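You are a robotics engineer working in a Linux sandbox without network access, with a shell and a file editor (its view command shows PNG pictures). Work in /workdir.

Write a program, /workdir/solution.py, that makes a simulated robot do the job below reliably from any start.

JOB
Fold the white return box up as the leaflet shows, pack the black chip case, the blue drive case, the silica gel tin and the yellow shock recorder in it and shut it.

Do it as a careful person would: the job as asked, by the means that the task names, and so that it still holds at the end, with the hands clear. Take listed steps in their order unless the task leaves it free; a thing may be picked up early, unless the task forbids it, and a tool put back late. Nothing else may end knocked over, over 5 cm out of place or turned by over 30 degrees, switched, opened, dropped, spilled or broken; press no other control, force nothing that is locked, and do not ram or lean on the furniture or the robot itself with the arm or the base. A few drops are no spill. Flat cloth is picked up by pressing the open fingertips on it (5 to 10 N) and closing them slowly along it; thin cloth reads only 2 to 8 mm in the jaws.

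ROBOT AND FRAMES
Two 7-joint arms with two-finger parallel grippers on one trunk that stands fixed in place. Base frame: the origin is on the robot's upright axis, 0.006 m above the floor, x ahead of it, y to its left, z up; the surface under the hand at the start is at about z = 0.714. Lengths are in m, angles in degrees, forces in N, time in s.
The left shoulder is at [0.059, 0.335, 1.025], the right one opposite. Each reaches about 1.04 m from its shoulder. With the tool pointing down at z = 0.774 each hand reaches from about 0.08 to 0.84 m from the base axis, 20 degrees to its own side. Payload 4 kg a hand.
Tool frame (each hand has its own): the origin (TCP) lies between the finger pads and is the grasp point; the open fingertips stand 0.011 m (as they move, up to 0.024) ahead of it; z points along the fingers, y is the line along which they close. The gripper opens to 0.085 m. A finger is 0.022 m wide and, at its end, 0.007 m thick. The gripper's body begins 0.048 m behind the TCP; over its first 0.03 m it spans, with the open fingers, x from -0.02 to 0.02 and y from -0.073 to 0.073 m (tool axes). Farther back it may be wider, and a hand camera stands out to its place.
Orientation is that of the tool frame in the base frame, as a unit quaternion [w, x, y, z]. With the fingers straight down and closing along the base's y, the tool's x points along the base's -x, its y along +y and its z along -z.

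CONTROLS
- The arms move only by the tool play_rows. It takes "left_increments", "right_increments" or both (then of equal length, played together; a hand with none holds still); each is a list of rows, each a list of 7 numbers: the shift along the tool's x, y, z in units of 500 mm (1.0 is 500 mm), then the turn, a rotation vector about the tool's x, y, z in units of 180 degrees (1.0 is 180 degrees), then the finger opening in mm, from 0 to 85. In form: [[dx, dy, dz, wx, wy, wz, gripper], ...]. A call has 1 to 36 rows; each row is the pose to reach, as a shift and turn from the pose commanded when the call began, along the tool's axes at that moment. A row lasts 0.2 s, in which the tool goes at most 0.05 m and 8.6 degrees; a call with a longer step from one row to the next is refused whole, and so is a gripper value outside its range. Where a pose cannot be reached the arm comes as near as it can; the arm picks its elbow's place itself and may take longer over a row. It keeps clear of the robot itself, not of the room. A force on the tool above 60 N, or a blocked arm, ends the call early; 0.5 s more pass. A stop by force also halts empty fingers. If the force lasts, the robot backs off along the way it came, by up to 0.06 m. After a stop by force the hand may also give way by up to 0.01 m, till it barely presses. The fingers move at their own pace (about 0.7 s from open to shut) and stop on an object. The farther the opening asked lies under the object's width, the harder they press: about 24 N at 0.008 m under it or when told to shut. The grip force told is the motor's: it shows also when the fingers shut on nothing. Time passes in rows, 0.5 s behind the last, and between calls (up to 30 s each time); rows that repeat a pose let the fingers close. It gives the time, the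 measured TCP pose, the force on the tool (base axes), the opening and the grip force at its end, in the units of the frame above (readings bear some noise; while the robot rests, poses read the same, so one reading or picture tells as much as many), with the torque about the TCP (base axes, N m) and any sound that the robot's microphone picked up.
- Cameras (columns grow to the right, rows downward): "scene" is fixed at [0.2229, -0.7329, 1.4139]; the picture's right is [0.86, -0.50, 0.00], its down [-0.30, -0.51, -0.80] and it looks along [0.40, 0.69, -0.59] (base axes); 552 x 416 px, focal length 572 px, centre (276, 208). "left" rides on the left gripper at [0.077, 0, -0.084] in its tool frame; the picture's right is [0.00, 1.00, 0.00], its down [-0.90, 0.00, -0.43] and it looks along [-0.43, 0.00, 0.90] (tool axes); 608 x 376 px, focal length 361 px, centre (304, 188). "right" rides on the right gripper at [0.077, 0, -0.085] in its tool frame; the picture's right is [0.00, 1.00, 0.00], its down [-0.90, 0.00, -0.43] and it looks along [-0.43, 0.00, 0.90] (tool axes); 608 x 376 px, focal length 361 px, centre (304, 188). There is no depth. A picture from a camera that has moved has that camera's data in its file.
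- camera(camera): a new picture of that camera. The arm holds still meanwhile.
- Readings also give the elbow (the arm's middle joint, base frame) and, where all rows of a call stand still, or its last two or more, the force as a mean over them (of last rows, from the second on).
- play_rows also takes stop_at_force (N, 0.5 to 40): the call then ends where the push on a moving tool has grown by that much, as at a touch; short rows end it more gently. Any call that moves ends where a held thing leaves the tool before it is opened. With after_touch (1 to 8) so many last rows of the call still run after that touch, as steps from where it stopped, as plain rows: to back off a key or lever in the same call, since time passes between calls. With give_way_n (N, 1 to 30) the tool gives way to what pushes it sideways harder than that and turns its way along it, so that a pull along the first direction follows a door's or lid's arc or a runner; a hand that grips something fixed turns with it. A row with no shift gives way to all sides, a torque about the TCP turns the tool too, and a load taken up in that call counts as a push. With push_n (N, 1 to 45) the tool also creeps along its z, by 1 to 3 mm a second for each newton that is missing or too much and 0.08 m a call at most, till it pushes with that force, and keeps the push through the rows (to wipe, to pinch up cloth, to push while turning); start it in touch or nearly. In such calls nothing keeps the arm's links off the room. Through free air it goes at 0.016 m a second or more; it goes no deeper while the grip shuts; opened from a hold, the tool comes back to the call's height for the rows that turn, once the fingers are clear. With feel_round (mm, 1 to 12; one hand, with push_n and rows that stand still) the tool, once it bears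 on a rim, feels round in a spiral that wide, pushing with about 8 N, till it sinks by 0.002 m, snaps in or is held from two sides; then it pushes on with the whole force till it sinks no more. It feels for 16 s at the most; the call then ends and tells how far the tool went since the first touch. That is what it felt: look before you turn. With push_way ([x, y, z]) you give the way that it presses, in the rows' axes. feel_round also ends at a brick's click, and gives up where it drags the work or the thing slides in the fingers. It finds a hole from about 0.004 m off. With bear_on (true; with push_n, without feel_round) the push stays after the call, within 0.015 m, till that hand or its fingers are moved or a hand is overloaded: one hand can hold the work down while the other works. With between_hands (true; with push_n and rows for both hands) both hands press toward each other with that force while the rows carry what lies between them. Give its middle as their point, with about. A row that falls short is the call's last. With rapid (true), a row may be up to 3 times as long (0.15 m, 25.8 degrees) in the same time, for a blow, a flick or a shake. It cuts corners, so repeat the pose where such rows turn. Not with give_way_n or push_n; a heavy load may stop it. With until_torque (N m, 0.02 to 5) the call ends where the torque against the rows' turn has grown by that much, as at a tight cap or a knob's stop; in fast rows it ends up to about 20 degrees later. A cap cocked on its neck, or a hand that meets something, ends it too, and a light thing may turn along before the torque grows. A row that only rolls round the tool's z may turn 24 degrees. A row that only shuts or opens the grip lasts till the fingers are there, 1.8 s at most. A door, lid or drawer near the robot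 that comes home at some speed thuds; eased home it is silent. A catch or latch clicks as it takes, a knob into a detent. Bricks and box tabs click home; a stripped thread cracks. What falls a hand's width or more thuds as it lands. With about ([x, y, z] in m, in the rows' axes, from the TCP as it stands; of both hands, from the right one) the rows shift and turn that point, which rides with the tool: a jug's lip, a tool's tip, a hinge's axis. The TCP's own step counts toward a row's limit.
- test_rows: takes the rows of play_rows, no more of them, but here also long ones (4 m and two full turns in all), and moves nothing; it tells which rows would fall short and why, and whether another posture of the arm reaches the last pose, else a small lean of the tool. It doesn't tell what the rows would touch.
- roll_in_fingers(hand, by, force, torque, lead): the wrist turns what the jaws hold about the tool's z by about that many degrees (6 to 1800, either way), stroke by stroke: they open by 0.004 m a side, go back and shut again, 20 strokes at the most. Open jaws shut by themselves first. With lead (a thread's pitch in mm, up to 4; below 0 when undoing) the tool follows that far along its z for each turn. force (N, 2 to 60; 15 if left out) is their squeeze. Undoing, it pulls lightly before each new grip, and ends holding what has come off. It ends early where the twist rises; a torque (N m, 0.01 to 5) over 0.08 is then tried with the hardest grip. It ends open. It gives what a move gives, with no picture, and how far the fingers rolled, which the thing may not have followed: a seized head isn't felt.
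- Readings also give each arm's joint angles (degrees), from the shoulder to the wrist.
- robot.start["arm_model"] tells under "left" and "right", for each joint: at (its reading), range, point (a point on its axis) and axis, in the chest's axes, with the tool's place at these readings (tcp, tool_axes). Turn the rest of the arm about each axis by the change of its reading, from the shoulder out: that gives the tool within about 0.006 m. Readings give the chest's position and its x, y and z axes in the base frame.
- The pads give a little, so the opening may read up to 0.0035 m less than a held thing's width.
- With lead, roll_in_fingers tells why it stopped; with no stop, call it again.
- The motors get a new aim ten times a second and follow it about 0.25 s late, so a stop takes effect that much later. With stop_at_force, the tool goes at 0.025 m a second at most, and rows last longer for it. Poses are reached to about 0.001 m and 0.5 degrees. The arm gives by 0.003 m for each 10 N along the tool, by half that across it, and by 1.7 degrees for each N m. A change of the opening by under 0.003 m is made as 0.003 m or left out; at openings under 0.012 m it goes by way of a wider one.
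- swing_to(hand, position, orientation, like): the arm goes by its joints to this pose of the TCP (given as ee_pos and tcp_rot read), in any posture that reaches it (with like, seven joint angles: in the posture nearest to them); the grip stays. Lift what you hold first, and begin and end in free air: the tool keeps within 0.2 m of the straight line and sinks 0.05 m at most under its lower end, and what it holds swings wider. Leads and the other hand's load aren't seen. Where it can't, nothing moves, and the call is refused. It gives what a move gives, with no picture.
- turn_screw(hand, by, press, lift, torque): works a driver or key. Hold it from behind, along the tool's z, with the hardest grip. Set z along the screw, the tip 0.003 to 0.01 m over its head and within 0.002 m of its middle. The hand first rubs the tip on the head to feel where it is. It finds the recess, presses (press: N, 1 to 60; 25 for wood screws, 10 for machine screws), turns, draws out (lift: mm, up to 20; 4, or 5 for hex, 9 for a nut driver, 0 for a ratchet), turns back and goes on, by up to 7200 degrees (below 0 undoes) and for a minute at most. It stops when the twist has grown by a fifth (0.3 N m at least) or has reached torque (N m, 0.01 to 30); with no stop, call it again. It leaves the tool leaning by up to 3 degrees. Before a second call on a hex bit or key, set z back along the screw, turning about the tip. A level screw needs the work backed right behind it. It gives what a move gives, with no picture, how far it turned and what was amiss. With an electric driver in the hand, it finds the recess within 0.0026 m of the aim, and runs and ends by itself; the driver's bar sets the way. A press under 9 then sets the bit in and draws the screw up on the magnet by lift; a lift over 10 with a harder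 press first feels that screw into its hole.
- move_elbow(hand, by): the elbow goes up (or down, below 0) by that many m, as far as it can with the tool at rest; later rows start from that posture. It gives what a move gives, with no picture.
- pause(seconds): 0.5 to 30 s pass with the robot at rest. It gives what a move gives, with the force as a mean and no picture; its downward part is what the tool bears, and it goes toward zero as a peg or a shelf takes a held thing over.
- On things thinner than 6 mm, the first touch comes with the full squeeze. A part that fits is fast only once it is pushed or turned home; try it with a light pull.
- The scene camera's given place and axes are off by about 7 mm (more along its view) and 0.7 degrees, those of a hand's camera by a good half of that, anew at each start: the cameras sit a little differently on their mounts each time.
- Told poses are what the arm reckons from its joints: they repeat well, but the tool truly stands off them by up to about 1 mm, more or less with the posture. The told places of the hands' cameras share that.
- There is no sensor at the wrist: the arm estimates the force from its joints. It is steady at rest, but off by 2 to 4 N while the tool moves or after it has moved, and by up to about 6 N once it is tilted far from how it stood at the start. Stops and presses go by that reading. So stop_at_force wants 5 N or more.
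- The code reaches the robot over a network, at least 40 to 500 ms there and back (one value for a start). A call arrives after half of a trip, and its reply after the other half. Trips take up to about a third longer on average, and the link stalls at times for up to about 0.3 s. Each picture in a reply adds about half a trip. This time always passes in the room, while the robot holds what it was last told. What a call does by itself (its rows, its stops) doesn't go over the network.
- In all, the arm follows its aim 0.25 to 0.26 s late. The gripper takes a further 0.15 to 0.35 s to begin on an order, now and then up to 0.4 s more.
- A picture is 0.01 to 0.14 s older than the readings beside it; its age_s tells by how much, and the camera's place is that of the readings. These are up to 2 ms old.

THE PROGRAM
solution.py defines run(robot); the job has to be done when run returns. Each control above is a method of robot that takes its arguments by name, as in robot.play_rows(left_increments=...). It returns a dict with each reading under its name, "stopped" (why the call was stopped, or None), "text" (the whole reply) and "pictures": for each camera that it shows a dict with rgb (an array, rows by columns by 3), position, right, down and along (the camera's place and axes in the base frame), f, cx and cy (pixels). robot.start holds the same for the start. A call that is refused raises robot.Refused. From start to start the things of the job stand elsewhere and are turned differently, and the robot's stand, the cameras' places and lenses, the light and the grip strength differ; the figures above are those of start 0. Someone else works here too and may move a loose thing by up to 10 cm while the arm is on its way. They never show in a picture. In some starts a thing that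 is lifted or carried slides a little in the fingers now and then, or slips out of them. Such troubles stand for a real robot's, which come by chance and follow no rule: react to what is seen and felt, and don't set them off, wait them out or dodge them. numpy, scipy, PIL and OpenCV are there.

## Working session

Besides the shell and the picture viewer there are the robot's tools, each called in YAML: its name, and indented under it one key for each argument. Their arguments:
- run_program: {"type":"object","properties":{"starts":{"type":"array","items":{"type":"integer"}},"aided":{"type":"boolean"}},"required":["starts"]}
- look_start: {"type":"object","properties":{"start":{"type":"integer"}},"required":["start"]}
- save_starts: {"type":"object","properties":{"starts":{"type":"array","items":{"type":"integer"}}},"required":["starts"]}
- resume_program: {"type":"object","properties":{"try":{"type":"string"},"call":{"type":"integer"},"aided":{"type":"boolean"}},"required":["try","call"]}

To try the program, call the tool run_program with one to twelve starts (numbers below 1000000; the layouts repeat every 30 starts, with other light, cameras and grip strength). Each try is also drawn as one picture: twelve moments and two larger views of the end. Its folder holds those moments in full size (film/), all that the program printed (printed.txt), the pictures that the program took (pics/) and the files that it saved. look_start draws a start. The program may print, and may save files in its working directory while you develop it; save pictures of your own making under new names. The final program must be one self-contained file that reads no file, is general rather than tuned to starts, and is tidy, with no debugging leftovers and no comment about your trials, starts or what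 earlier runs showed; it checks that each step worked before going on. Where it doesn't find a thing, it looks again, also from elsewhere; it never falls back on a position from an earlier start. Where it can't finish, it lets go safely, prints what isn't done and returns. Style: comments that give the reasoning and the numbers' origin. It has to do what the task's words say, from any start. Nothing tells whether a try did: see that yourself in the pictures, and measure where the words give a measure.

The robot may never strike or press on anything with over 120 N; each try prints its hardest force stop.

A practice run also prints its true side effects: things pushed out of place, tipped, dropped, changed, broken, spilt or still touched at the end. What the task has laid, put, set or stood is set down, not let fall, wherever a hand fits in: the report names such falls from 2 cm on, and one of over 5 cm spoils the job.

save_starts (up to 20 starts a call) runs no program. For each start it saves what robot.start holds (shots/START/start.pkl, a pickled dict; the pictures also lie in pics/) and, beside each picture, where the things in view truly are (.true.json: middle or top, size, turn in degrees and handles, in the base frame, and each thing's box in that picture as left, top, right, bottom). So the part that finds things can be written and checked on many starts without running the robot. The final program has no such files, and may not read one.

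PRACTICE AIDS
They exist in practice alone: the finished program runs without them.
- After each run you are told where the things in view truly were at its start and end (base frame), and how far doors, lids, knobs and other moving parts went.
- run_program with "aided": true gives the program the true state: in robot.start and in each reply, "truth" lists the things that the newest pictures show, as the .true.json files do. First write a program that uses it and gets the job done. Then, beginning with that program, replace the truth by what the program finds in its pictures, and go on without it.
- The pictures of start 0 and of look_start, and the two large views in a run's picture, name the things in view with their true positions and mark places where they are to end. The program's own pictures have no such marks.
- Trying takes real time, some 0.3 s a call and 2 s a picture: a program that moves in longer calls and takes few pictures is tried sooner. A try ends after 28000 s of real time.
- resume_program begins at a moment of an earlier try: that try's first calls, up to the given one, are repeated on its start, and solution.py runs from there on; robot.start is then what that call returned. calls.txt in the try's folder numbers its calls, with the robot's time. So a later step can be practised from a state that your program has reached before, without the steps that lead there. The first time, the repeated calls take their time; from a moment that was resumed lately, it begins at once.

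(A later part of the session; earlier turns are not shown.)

```bash
cd /workdir && ls . src dev && cat src/a_base.py && cat src/b_card.py
```

```text
.:
dev
pics
runs
shots
solution.py
src
start0
tmp

dev:
c1.py
e1.py
e10.py
e11.py
e12.py
e13.py
e14.py
e15.py
e16.py
e17.py
e18.py
e19.py
e2.py
e20.py
e21.py
e22.py
e23.py
e3.py
e4.py
e5.py
e6.py
e7.py
e8.py
e9.py
lay.py
lib0.py
mont.py
ortho.py
prim.py
t1.py
t2.py
t3.py
top.py
vt.py

src:
a_base.py
b_card.py
"""Fold the white return box, pack the four parts in it and shut it.

Lengths are in mm, angles in degrees and forces in N; metres appear only where
the robot is spoken to.  The box frame has its origin on the table under the
middle of the box's floor, x toward the lid, y to the left and z up.

The card keeps only about 0.6 of the angle that a crease was bent to, and a
crease takes about 0.3 N m while the whole box weighs about 1 N.  So every
crease is bent well past where it is to stay, and one hand always holds the box
while the other works.  A hinged model of the card is fitted to the hand
cameras' pictures before and after each step.
"""
import re
from collections import namedtuple

import cv2
import numpy as np
from scipy import ndimage
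from scipy.spatial.transform import Rotation

X, Y, Z = np.eye(3)
HANDS = ('left', 'right')
SIDE = {'left': 1, 'right': -1}
OTHER = {'left': 'right', 'right': 'left'}


class Failed(Exception):
    """A step could not be done."""


# ------------------------------------------------------------------ geometry

def vec(*values):
    return np.array(values, float)


def unit(v):
    return v / np.maximum(np.linalg.norm(v, axis=-1, keepdims=True), 1e-9)


def cos(angle):
    return np.cos(np.radians(angle))


def sin(angle):
    return np.sin(np.radians(angle))


def heading(v):
    return np.degrees(np.arctan2(v[1], v[0]))


def wrap(angle, period=360):
    return (angle + period / 2) % period - period / 2


def turn(axis, angle):
    return cv2.Rodrigues(unit(axis) * np.radians(angle))[0]


def rotation_vector(R):
    return Rotation.from_matrix(R).as_rotvec(degrees=True)


def steps(first, last, step):
    """Evenly spaced values from first to last, at most step apart."""
    return np.linspace(first, last, int(np.ceil(abs(last - first) / step)) + 1)


def grid(*axes):
    return np.stack(np.meshgrid(*axes, indexing='ij'), -1).reshape(-1, len(axes))


def placed(points, places):
    """The points turned and shifted to each of the places (x, y, yaw)."""
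    c, s = cos(places[:, 2:]), sin(places[:, 2:])
    x, y, z = np.asarray(points, float).T
    return np.stack([c * x - s * y + places[:, :1], s * x + c * y + places[:, 1:2],
                     z + 0 * c], -1)


# ---------------------------------------------------------------- the gripper

Pose = namedtuple('Pose', 'tcp R grip')
FINGER_WIDTH, FINGER_THICKNESS = 22, 7


def tip_ahead(grip):
    """The fingertips swing forward from 11 to 24 mm past the TCP as they close."""
    return np.interp(grip, [0, 20, 35, 50, 65, 75, 85], [24, 23.8, 22.7, 20.7, 17.5, 14.7, 11])


def tip_of(pose):
    return pose.tcp + pose.R[:, 2] * tip_ahead(pose.grip)


def tool(camera, lean=0 * X):
    """Tool axes for fingers that point down, with the hand's camera on the given side.

    The hand's body leans toward `lean`, by as many degrees as that is long.
    """
    angle = np.linalg.norm(lean)
    z = -Z * cos(angle) - unit(lean) * sin(angle)
    x = unit(camera - z * (camera @ z))
    return np.column_stack([x, np.cross(z, x), z])


def hand_balls(pose, with_body):
    """Centres and radii of balls that together cover a hand."""
    tip, half = tip_ahead(pose.grip), pose.grip / 2
    balls = [(0, half + 4, tip - 5, 15), (0, half + 7, tip - 25, 18),
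             (0, half + 16, tip - 50, 24), (0, 52, -62, 24)]
    if with_body:
        balls += [(0, 0, z, 50) for z in (-85, -135, -190, -250, -310)] + [(68, 25, -100, 34)]
    balls = np.array([(x, k * y, z, r) for x, y, z, r in balls for k in (1, -1)])
    return pose.tcp + balls[:, :3] @ pose.R.T, balls[:, 3]


# ------------------------------------------------------------------- the card
# Creases and outlines of the flat blank, measured in pictures of it.

CARD = 3.0
HALF_X, HALF_Y = 86.5, 101.5        # the floor's creases
WALL, BACK_WALL = 51.0, 52.0        # heights of the walls
EAR_X = 83.3                        # the ears' creases
WALL_TOP, INNER_WALL = 7.0, 48.5    # the front wall's top strip and inner leaf
LID, WING_Y, FLAP = 162.5, 97.0, 42.3
TAB_Y = (38, 74)                    # where the inner wall's tabs and their slots are
SLOT_X = (-81.8, -77.2)
FRONT_EDGE = HALF_X + WALL + WALL_TOP + INNER_WALL
LID_X = HALF_X + BACK_WALL

Panel = namedtuple('Panel', 'parent crease outward outline')


def flat_points(points):
    return np.array([(x, y, 0) for x, y in points], float)


def rectangle(xs, ys):
    return flat_points([(xs[0], ys[0]), (xs[1], ys[0]), (xs[1], ys[1]), (xs[0], ys[1])])


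def make_panels():
    def strip(parent, near, length, half_width, far_half_width):
        far = near + np.sign(near) * length
        return Panel(parent, near * X, np.sign(near) * X, flat_points(
            [(near, half_width), (far, far_half_width), (far, -far_half_width), (near, -half_width)]))

    panels = {
        'floor': Panel(None, None, None, rectangle((-HALF_X, HALF_X), (-HALF_Y, HALF_Y))),
        'front wall': strip('floor', -HALF_X, WALL, 103, 103),
        'wall top': strip('front wall', -HALF_X - WALL, WALL_TOP, 98.8, 98.8),
        'inner wall': strip('wall top', INNER_WALL - FRONT_EDGE, INNER_WALL, 98.8, 96),
        'back wall': strip('floor', HALF_X, BACK_WALL, HALF_Y, HALF_Y),
        'lid': strip('back wall', LID_X, LID, WING_Y, WING_Y),
        'flap': strip('lid', LID_X + LID, FLAP, 91.8, 80),
    }
    side = rectangle((-EAR_X, EAR_X), (HALF_Y, HALF_Y + WALL))
    ear = flat_points([(EAR_X, 104.7), (142.2, 104.7), (142.2, 140.6), (122, 150.6), (EAR_X, 150.6)])
    wing = flat_points([(144.3, WING_Y), (147.8, 108), (165, 125), (191, 139.5), (277.4, 139.5),
                        (294.4, WING_Y)])
    for hand, k in SIDE.items():
        panels[hand + ' side'] = Panel('floor', k * HALF_Y * Y, k * Y, side * [1, k, 1])
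        for end, j in ((' front ear', -1), (' back ear', 1)):
            panels[hand + end] = Panel(hand + ' side', j * EAR_X * X, j * X, ear * [j, k, 1])
        panels[hand + ' wing'] = Panel('lid', k * WING_Y * Y, k * Y, wing * [1, k, 1])
    return panels


PANELS = make_panels()


def sides_of(outline):
    """Both ends and the outward normal of each side of a convex outline."""
    ends = np.roll(outline, -1, 0)
    normals = unit(np.cross(ends - outline, Z))
    normals *= np.sign(normals[0] @ (outline[0] - outline.mean(0)))
    return outline, ends, normals


def make_rim(name):
    """Points round both faces of a panel, and the crease that each lies on, if any.

    A point is four vectors: its place, the ways along and out of the edge, the face's normal.
    """
    creases = [n for n, p in PANELS.items() if p.parent and name in (n, p.parent)]
    sides = list(zip(*sides_of(PANELS[name].outline)))
    if name == 'floor':
        sides += [(a, b, -out) for k in (1, -1)
                  for a, b, out in zip(*sides_of(rectangle(SLOT_X, TAB_Y) * [1, k, 1]))]
    rim, on_crease = [], []
    for a, b, out in sides:
        crease = next((n for n in creases if np.allclose(
            (np.array([a, b]) - PANELS[n].crease) @ PANELS[n].outward, 0)), '')
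        count = int(np.linalg.norm(b - a) / 7.5)
        for k in range(count):
            point = a + (b - a) * (k + 0.5) / count
            if point[0] == -FRONT_EDGE and TAB_Y[0] < abs(point[1]) < TAB_Y[1]:
                point = point + CARD * out
            rim += [(point + CARD * Z, unit(b - a), out, Z), (point, unit(b - a), out, -Z)]
            on_crease += [crease] * 2
    return np.array(rim), np.array(on_crease)


RIMS = {name: make_rim(name) for name in PANELS}


class Box(dict):
    """Where the box stands (x, y, z, yaw) and how far each crease is folded."""

    @classmethod
    def flat(cls, **place):
        return cls(place, **{name: 0.0 for name in PANELS if name != 'floor'})

    def but(self, changes):
        return Box({**self, **changes})

    @property
    def R(self):
        return turn(Z, self['yaw'])

    @property
    def origin(self):
        return vec(self['x'], self['y'], self['z'])

    @property
    def place(self):
        return vec(self['x'], self['y'], self['yaw'])

    def to_base(self, point):
        return self.origin + np.asarray(point, float) @ self.R.T

    def to_box(self, point):
        return (point - self.origin) @ self.R

    def pose(self, point, R, grip=0, aside=0):
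        """The hand with its fingertips' middle, or the spot `aside` of it along y, at point."""
        R = self.R @ R
        return Pose(self.to_base(point) - R @ vec(0, aside, tip_ahead(grip)), R, grip)

    def frames(self):
        """For each panel, the turn and shift from the flat blank to the base frame."""
        frames = {'floor': (self.R, self.origin)}
        for name, panel in list(PANELS.items())[1:]:
            R, shift = frames[panel.parent]
            fold = turn(np.cross(panel.outward, Z), self[name])
            pivot = panel.crease + CARD / 2 * Z
            frames[name] = R @ fold, shift + R @ (pivot - fold @ pivot)
        return frames

    def rim(self):
        """The rims of all panels in the base frame."""
        return np.concatenate([RIMS[name][0] @ R.T + np.outer([1, 0, 0, 0], shift)
                               for name, (R, shift) in self.frames().items()])

    def hides(self, eye, points):
        """Which points lie behind some panel, as seen from eye."""
        hidden = np.zeros(len(points), bool)
        for name, (R, shift) in self.frames().items():
            start, ray = (points - shift) @ R, unit(eye - points) @ R
            way = (CARD / 2 - start[:, 2]) / np.where(ray[:, 2] == 0, 1e-9, ray[:, 2])
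            corners, _, normals = sides_of(PANELS[name].outline)
            outside = (start + way[:, None] * ray) @ normals.T - (corners * normals).sum(1)
            hidden |= (way > 0) & (outside.max(1) < CARD / 2)
        return hidden

    def shown(self, view):
        """The rim points at which the view should show a step from white card to darker.

        Cut edges are brown and the table is grey; a crease shows so only on its
        outer side, where the card opens when it is well bent.
        """
        rim = self.rim()
        sharp = np.array([self.get(name, 0) > 45 for name in RIM_CREASE]) & RIM_OUTER
        facing = (unit(view.eye - rim[:, 0]) * rim[:, 3]).sum(1) > 0.15
        index = np.flatnonzero(((RIM_CREASE == '') | sharp) & facing & view.sees(rim[:, 0]))
        return index[~self.hides(view.eye, rim[index, 0])]


RIM_PANEL = np.concatenate([[name] * len(rim) for name, (rim, _) in RIMS.items()])
RIM_CREASE = np.concatenate([creases for _, creases in RIMS.values()])
RIM_OUTER = np.concatenate([rim[:, 3, 2] < 0 for rim, _ in RIMS.values()])


# ------------------------------------------------------------------- pictures

class View:
    """A hand camera's picture.

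    `mount` is how the camera sits off its told place (shift and turn along its
    own axes); all views of one hand share that array.
    """

    def __init__(self, picture, hand, poses, mount):
        self.hand, self.mount = hand, mount
        self.rgb = np.asarray(picture['rgb'], np.float32)
        self.grey = cv2.GaussianBlur(self.rgb.mean(2), (0, 0), 0.7) + 5
        self.told_eye = 1000 * np.array(picture['position'])
        self.told_axes = np.column_stack([picture[k] for k in ('right', 'down', 'along')])
        self.focal = picture['f']
        self.centre = vec(picture['cx'], picture['cy']) - 0.5
        self.size = vec(*self.grey.shape[::-1])
        balls = [hand_balls(poses[h], with_body=h != hand) for h in HANDS]
        self.balls, self.radii = (np.concatenate(part) for part in zip(*balls))
        self.fields = {}

    @property
    def eye(self):
        return self.told_eye + self.told_axes @ self.mount[:3]

    @property
    def axes(self):
        return self.told_axes @ cv2.Rodrigues(np.radians(self.mount[3:]))[0]

    def project(self, points):
        local = (points - self.eye) @ self.axes
        return self.centre + self.focal * local[..., :2] / np.maximum(local[..., 2:], 1)

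    def sees(self, points):
        """Which points are in the picture and not behind a hand."""
        pixels = self.project(points)
        to_balls = self.balls - self.eye
        grazing = np.sqrt(np.maximum((to_balls ** 2).sum(1) - self.radii ** 2, 0))
        rays = points - self.eye
        behind = np.linalg.norm(rays, axis=-1, keepdims=True) > grazing - self.radii
        covered = ((unit(rays) @ to_balls.T > grazing) & behind).any(-1)
        return ((pixels > 3) & (pixels < self.size - 4)).all(-1) & ~covered

    def edges(self, points, along, out):
        """Pixels of edge points, and the edges' outward normals in the picture."""
        pixels = self.project(points)
        normals = unit(self.project(points + along) - pixels)[..., ::-1] * [1, -1]
        outward = ((self.project(points + out) - pixels) * normals).sum(-1, keepdims=True)
        return pixels, normals * np.sign(outward)

    def match(self, pixels, normals, blur):
        """From 0 to 1, how clearly the picture darkens along the normals at the pixels."""
        if blur not in self.fields:
            slope = np.dstack(np.gradient(cv2.GaussianBlur(np.log(self.grey), (0, 0), blur))[::-1])
            self.fields[blur] = -slope / np.hypot(np.linalg.norm(slope, axis=2, keepdims=True),
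                                                  0.06 / blur)
        at = np.clip(np.rint(pixels), 0, self.size - 1).astype(int)
        return np.maximum((self.fields[blur][at[..., 1], at[..., 0]] * normals).sum(-1), 0) ** 3

    def find_steps(self, pixels, normals, reach):
        """How far along each normal the nearest clear step to darker lies; nan for none."""
        offsets = np.arange(-reach - 1.5, reach + 2, 0.5)
        lines = pixels[:, None] + offsets[:, None] * normals[:, None]
        across = normals[:, None, ::-1] * [1, -1]
        profile = sum(ndimage.map_coordinates(self.grey, (lines + k * across).T[::-1], order=1,
                                              mode='nearest').T for k in (-2, 0, 2))
        drop = (profile[:, :-4] - profile[:, 4:]) / profile.max(1, keepdims=True)
        before, peak, after = drop[:, :-2], drop[:, 1:-1], drop[:, 2:]
        offsets = offsets[3:-3]
        merit = peak * ((peak >= before) & (peak > after) & (peak > 0.06))
        best = np.arange(len(pixels)), (merit / (1 + (offsets / reach) ** 2)).argmax(1)
        between = (after[best] - before[best]) / np.maximum(
            2 * peak[best] - before[best] - after[best], 1e-9)
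        return np.where(merit[best] > 0, offsets[best[1]] + between / 4, np.nan)


def search_place(box, views, places, blur):
    """The box at the one of the places (x, y, yaw) that the views bear out best."""
    score = np.zeros(len(places))
    for view in views:
        rim = box.but({'x': 0, 'y': 0, 'yaw': 0}).rim()
        rim = rim[box.shown(view)] if len(places) < 5000 else rim[(RIM_CREASE == '') & ~RIM_OUTER][::3]
        for first in range(0, len(places), 500):
            some = places[first:first + 500]
            points = placed(rim[:, 0], some)
            ways = (placed(rim[:, k], some * [0, 0, 1]) for k in (1, 2))
            pixels, normals = view.edges(points, *ways)
            inside = ((pixels > 0) & (pixels < view.size)).all(-1)
            score[first:first + 500] += ((view.match(pixels, normals, blur) - 0.2) * inside).sum(1)
    return box.but(dict(zip(('x', 'y', 'yaw'), places[score.argmax()])))


def fit(box, views, spreads, reaches=(5, 3, 2, 2), mounts=()):
    """Least-squares fit of the box's rim to the steps seen near it.

    `spreads` names the free values and how far each may be off.  The cameras'
    `mounts`, if given, are fitted along with them, in place.
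    """
    names = list(spreads)
    expected = np.concatenate([[box[name] for name in names]] + [0 * m for m in mounts])
    spread = np.concatenate([list(spreads.values())] + [[3, 3, 7, 0.4, 0.4, 0.4] for _ in mounts])
    values = np.concatenate([expected[:len(names)], *mounts])

    def adopt(values):
        for mount, part in zip(mounts, values[len(names):].reshape(-1, 6)):
            mount[:] = part
        return box.but(dict(zip(names, values)))

    for reach in reaches:
        now, found = adopt(values), []
        for view in views:
            index = now.shown(view)
            pixels, normals = view.edges(*now.rim()[index, :3].swapaxes(0, 1))
            off = view.find_steps(pixels, normals, reach)
            good = np.isfinite(off)
            found.append((view, index[good], (pixels + off[:, None] * normals)[good], normals[good]))

        def errors(values):
            points = adopt(values).rim()[:, 0]
            return np.concatenate([((view.project(points[index]) - seen) * normals).sum(1)
                                   for view, index, seen, normals in found])

        error = errors(values)
        slopes = np.column_stack([(errors(values + nudge) - error) / 0.01
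                                  for nudge in 0.01 * np.eye(len(values))])
        change = 0 * values
        for _ in range(4):
            weights = 1 / (1 + ((error + slopes @ change) / (0.35 * reach)) ** 2)
            change = np.linalg.solve(slopes.T * weights @ slopes + np.diag(spread ** -2.0),
                                     (expected - values) / spread ** 2 - slopes.T * weights @ error)
        values = values + change
    return adopt(values)


def support(box, views, panels=PANELS):
    """The share of these panels' rim that the views show where the model has it."""
    hits = []
    for view in views:
        index = box.shown(view)
        index = index[np.isin(RIM_PANEL[index], list(panels))]
        off = view.find_steps(*view.edges(*box.rim()[index, :3].swapaxes(0, 1)), 2)
        hits += list(np.isfinite(off))
    return sum(hits) / (len(hits) + 2)
```

```bash
cd /workdir && cat dev/lib0.py && cat dev/prim.py
```

```text
import numpy as np, json, pickle
from scipy.spatial.transform import Rotation as Rot, Slerp
np.set_printoptions(precision=4, suppress=True, linewidth=200)
HANDS=('left','right')
def q2R(q): return Rot.from_quat([q[1],q[2],q[3],q[0]]).as_matrix()
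def R2q(R):
    q=Rot.from_matrix(R).as_quat(); return [float(q[3]),float(q[0]),float(q[1]),float(q[2])]
def unit(v):
    v=np.array(v,float); return v/np.linalg.norm(v)
def frame(z,y):
    z=unit(z); y=np.array(y,float); y=unit(y-z*(y@z)); return np.c_[np.cross(y,z),y,z]
def rot(ax,deg): return Rot.from_rotvec(unit(ax)*np.radians(deg)).as_matrix()
class Arms:
    def __init__(s,robot):
        s.r=robot; s.last=robot.start
        s.p={};s.R={};s.g={}
        for h in HANDS:
            s.sync(h); s.g[h]=float(np.clip(s.last[h+'_gripper_width']*1000,0,85))
    def sync(s,h):
        s.p[h]=np.array(s.last[h+'_ee_pos']); s.R[h]=q2R(s.last[h+'_tcp_rot'])
    def line(s,h,p,R=None,g=None,step=0.04,turn=7.5):
        p0,R0=s.p[h],s.R[h]; R=R0 if R is None else R; g=s.g[h] if g is None else g
        p=np.array(p,float)
        rv=Rot.from_matrix(R0.T@R).as_rotvec()
        n=int(max(1,np.ceil(np.linalg.norm(p-p0)/step),np.ceil(np.degrees(np.linalg.norm(rv))/turn)))
        return [(p0+(p-p0)*k/n,R0@Rot.from_rotvec(rv*k/n).as_matrix(),g) for k in range(1,n+1)]
    def play(s,paths,**kw):
        n=max(len(v) for v in paths.values())
        paths={h:v+[v[-1]]*(n-len(v)) for h,v in paths.items()}
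        for i in range(0,n,36):
            a={}
            for h,v in paths.items():
                a[h+'_increments']=[[*map(float,s.R[h].T@(p-s.p[h])/0.5),*map(float,Rot.from_matrix(s.R[h].T@R).as_rotvec()/np.pi),float(g)] for p,R,g in v[i:i+36]]
            s.last=s.r.play_rows(**a,**kw)
            for h,v in paths.items():
                s.p[h],s.R[h],s.g[h]=v[i:i+36][-1]
                if s.last['stopped'] or (h+' hand out of reach') in s.last['text']: s.sync(h)
            if 'out of reach' in s.last['text']:
                log('OUT OF REACH',[l for l in s.last['text'].split('\n') if 'reach' in l]); raise SystemExit
            if s.last['stopped']:
                break
        return s.last
    def go(s,h,p,R=None,g=None,step=0.04,**kw):
        return s.play({h:s.line(h,p,R,g,step)},**kw)
SH={'left side':'LS','right side':'RS','left front ear':'LFE','right front ear':'RFE','left back ear':'LBE','right back ear':'RBE','front wall':'FW','wall top':'WT','inner wall':'IW','back wall':'BW','lid':'LID','left lid wing':'LW','right lid wing':'RW','lid flap':'FL'}
class Box:
    def __init__(s,truth):
        th={t['name']:t for t in truth}
        t=th['white return box']
        s.o=np.array(t['centre'],float); s.o[2]=(t['centre'][2]+sum(t['foot_top_z']))/3-0.0015
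        s.a=t['yaw']+90; s.R=rot([0,0,1],s.a)
    def P(s,x,y,z): return s.o+s.R@np.array([x,y,z])/1000
    def L(s,p): return s.R.T@(np.array(p)-s.o)*1000

def log(*a):
    with open('log.txt','a') as f: print(*a,file=f)
def v(a,n=0): return '['+' '.join(f'{x:.{n}f}' for x in a)+']'
def tipz(g): return float(np.interp(g,[0,20,35,50,65,75,85],[24,23.8,22.7,20.7,17.5,14.7,11]))
def pad(side,g): return np.array([0,side*g/2,tipz(g)])
D=frame([0,0,-1],[0,1,0])
X,Y,Z=np.eye(3)
class Dev:
    def __init__(s,robot,B=None):
        s.robot=robot; s.A=Arms(robot); s.B=B or Box(robot.start['truth']); s.off={h:pad(0,0) for h in HANDS}; s.st={}
        if robot.start['t']>0:
            t=min(STATE,key=lambda t:abs(t-robot.start['t'])); log('resume',t,robot.start['t']); s.st=dict(STATE)
            s.A.p,s.A.R,s.A.g,s.off=[{h:np.array(x[h]) for h in HANDS} for x in STATE[t]]
    def at(s,h): return s.B.L(s.A.last[h+'_ee_pos']+q2R(s.A.last[h+'_tcp_rot'])@s.off[h]/1000)
    def F(s,h): return s.B.R.T@s.A.last[h+'_wrist_force']
    def ang(s,n): return ([t['now'] for t in s.A.last['truth'] if SH.get(t['name'][17:])==n]+[None])[0]
    def show(s,tag='',hs=HANDS):
        r=s.A.last; o=f"{r['t']:.0f}s {tag} "
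        for h in hs: o+=f"{h[0]}:{v(s.at(h),1)} F{v(s.F(h))} g{r[h+'_gripper_width']*1000:.0f} "
        for t in r.get('truth',[]):
            n=t['name'].replace('white return box','').strip()
            if n in SH and abs(t['now']-SEEN.get(n,0))>1.5: o+=f"{SH[n]}={t['now']:.0f} "; SEEN[n]=t['now']
            if n=='':
                b=f"box{v(s.B.L(t['centre']))}{t['yaw']+90-s.B.a:.0f}/{t['tilt']} "
                if b!=SEEN.get(n): o+=b; SEEN[n]=b
        ex=[l[:110] for l in r['text'].split('\n') if not l.startswith(('t:','left_','right_','chest','left joints','right joints'))]
        log(o,ex if ex else '')
        s.st={t:x for t,x in s.st.items() if t<r['t']}
        s.st[r['t']]=[{h:np.array(x[h]).tolist() for h in HANDS} for x in (s.A.p,s.A.R,s.A.g,s.off)]
        open('state.txt','w').write('STATE='+repr(s.st)+'\n')
    def path(s,h,wps,step=40,turn=7.5):
        A=s.A; keep=A.p[h],A.R[h],A.g[h]; out=[]
        for w in wps:
            if not isinstance(w,tuple): w=(w,)
            xyz,R,g,off=(w+(None,)*3)[:4]
            R=A.R[h] if R is None else s.B.R@R
            if off is not None: s.off[h]=np.array(off,float)
            out+=A.line(h,s.B.P(*xyz)-R@s.off[h]/1000,R,g,step/1000,turn)
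            A.p[h],A.R[h],A.g[h]=out[-1]
        A.p[h],A.R[h],A.g[h]=keep
        return out
    def go(s,h,*wps,step=40,turn=7.5,tag='',**kw):
        s.A.play({h:s.path(h,wps,step,turn)},**kw); s.show(tag,[h])
    def both(s,l,r,step=40,tag='',**kw):
        s.A.play({'left':s.path('left',l,step),'right':s.path('right',r,step)},**kw); s.show(tag)
    def cam(s,*cs):
        for c in cs: s.robot.camera(camera=c)
    def wait(s,t): s.A.last=s.robot.pause(seconds=t); s.show('wait',[])
def cs(a): return np.cos(np.radians(a))
def sn(a): return np.sin(np.radians(a))
SEEN={}
def V(*a): return np.array(a,float)
def lean(o,deg,y=Y):
    o=unit(o); return frame(-Z*cs(deg)-o*sn(deg),y)
def hold(d,h,xy,away,deg=22,y=Y,press=15,z=3):
    p=d.at(h)
    d.go(h,[p[0],p[1],max(p[2],90)],([*xy,90],lean(away,deg,y),0,pad(0,0)),[*xy,z+15])
    d.go(h,[*xy,z+2-press],step=6,tag='hold')
def park(d,h,xy,z=150):
    p=d.at(h); d.go(h,[p[0],p[1],max(p[2],z)],[*xy,z])
def fold(d,h,H,o,w,final,y,tilt=10,g=30,inter=10,name='',dwell=0):
    H=V(*H,1.5); o=unit(o)
    side=np.sign(o@y)
    P=lambda a,r: H+r*(o*cs(a)+Z*sn(a))
    p=d.at(h)
    d.go(h,[p[0],p[1],max(p[2],90)],(P(0,w+5)+88*Z,lean(o,tilt,y),g,pad(side,g)),P(0,w+5)+8*Z)
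    d.go(h,P(0,w+5)-1.5*Z,P(0,w-inter)-1.5*Z,step=3,tag='scoop')
    d.go(h,*[P(a,w-inter) for a in np.arange(6,min(final,60)+1,6)],tag=name)
    if final>60:
        d.go(h,*[P(a,w-inter*0.8) for a in np.arange(66,100,6)],tag=name)
        d.go(h,*[P(a,w-inter*np.interp(a,[100,final+4],[0.7,0.3])) for a in np.linspace(102,final+4,7)],tag=name)
        if dwell: d.wait(dwell)
        d.go(h,*[P(a,w-5) for a in np.linspace(final,final*0.4,7)],P(final*0.4,w+20),tag=name)
    else:
        d.go(h,P(final-10,w+3),P(final-20,w+15),step=6,tag=name)
def ear(d,h,sx,sy,final,R,dwell=0,z=16):
    H=V(83.3*sx,104*sy,z)
    def P(a,gap=0):
        u=V(sx*cs(a),-sy*sn(a),0); n=V(sx*sn(a),sy*cs(a),0)
        return H+np.interp(a,[30,120],[52,42])*u+n*(1.5+gap+11*abs(n@R[:,0])+11*abs(n@R[:,1]))
    p=d.at(h)
    d.go(h,[p[0],p[1],max(p[2],90)],(P(0,22)+57*Z,R,0,pad(0,0)),P(0,22))
    d.go(h,*[P(a) for a in np.linspace(0,20,3)],tag='ear')
    d.go(h,*[P(a) for a in np.linspace(30,50,3)],tag='ear')
    d.go(h,*[P(a) for a in np.linspace(60,final,9)],tag='ear')
    if dwell: d.wait(dwell)
    d.go(h,*[P(a) for a in np.linspace(final,60,8)],P(60)+50*Z,tag='ear')
def B7():
    B=Box([{'name':'white return box','centre':[0.472,-0.026,0.712],'foot_top_z':[0.71,0.713],'yaw':-88}]); return B

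def rebase(d):
    t=[t for t in d.A.last['truth'] if t['name']=='white return box'][0]
    z=d.B.o[2]; d.B=Box([t]); d.B.o[2]=z
def hold2(d,h,xy,R,want,z=3):
    p=d.at(h)
    d.go(h,[p[0],p[1],max(p[2],90)],([*xy,90],R,0,pad(0,0)),[*xy,z+15])
    F0=d.F(h); c=V(*xy,z-8)
    for k in range(3):
        d.go(h,c,step=6,tag='hold')
        e=V(*want)-(d.F(h)-F0)
        if np.abs(e).max()<2.5: break
        c=c-e*[0.7,0.7,0.5]
def fold2(d,h,H,o,w,final,y,tilt=10,g=30,inter=9,dwell=0,lift=45,under=10):
    H=V(*H,1.5); o=unit(o); side=np.sign(o@y)
    u=lambda a:o*cs(a)+Z*sn(a)
    P=lambda a,r: H+r*u(a)
    T=lambda a: P(a,w)-under*u(max(a,90))-o*np.interp(a,[60,90],[5,0])
    p=d.at(h)
    d.go(h,[p[0],p[1],max(p[2],90)],(P(0,w+5)+88*Z,lean(o,tilt,y),g,pad(side,g)),P(0,w+5)+8*Z)
    d.go(h,P(0,w+5)-1.5*Z,P(0,w-inter)-1.5*Z,step=4,tag='scoop')
    d.go(h,*[P(a,w-inter) for a in np.linspace(6,lift,7)],tag='lift')
    d.go(h,P(30,w-3),P(20,w+3),P(15,w+8),P(0,w+8),step=10,tag='rest')
    d.go(h,T(14),*[T(a) for a in np.arange(22,91,8)],step=8)
    d.go(h,*[T(a) for a in np.linspace(98,final,8)])
    if dwell: d.wait(dwell)
    d.go(h,*[T(a) for a in np.linspace(final,final*0.4,7)],P(final*0.4,w+20),tag='done')
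def ear2(d,h,sx,sy,final,R,dwell=0,z=14,start=-30):
    H=V(83.3*sx,102*sy,z)
    def P(a,gap=0):
        u=V(sx*cs(a),-sy*sn(a),0); n=V(sx*sn(a),sy*cs(a),0)
        return H+np.interp(a,[30,120],[50,42])*u+n*(1.5+gap+11*abs(n@R[:,0])+11*abs(n@R[:,1]))
    p=d.at(h)
    d.go(h,[p[0],p[1],max(p[2],90)],(P(start,8)+57*Z,R,0,pad(0,0)),P(start,8))
    d.go(h,*[P(a) for a in np.linspace(start,50,7)],tag='ear')
    d.go(h,*[P(a) for a in np.linspace(62,final,7)],tag='ear')
    if dwell: d.wait(dwell)
    d.go(h,*[P(a) for a in np.linspace(final,50,6)],P(50)+50*Z,tag='ear')
def run(robot):
    try: main(robot)
    except SystemExit: pass
def lidpt(bw,ld,s,y,n=0):
    u=lambda a:V(cs(a),0,sn(a))
    return V(86.5,y,1.5)+51*u(bw)+s*u(bw+ld)+n*u(bw+ld+90)
KNOWN={}
def survey(d,cams=('scene','left','right')):
    A=KNOWN
    for c in cams:
        for t in d.robot.camera(camera=c)['truth']:
            if t['name'][17:] in SH: A[SH[t['name'][17:]]]=t['now']
            if t['name']=='white return box': A['box']=t
    log({k:x for k,x in A.items() if k in('BW','LID','LW','RW','FL')},'box' in A and (v(d.B.L(A['box']['centre'])),A['box']['yaw']+90-d.B.a))
    return A
def rebase2(d,A):
    z=d.B.o[2]; d.B=Box([A['box']]); d.B.o[2]=z
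```

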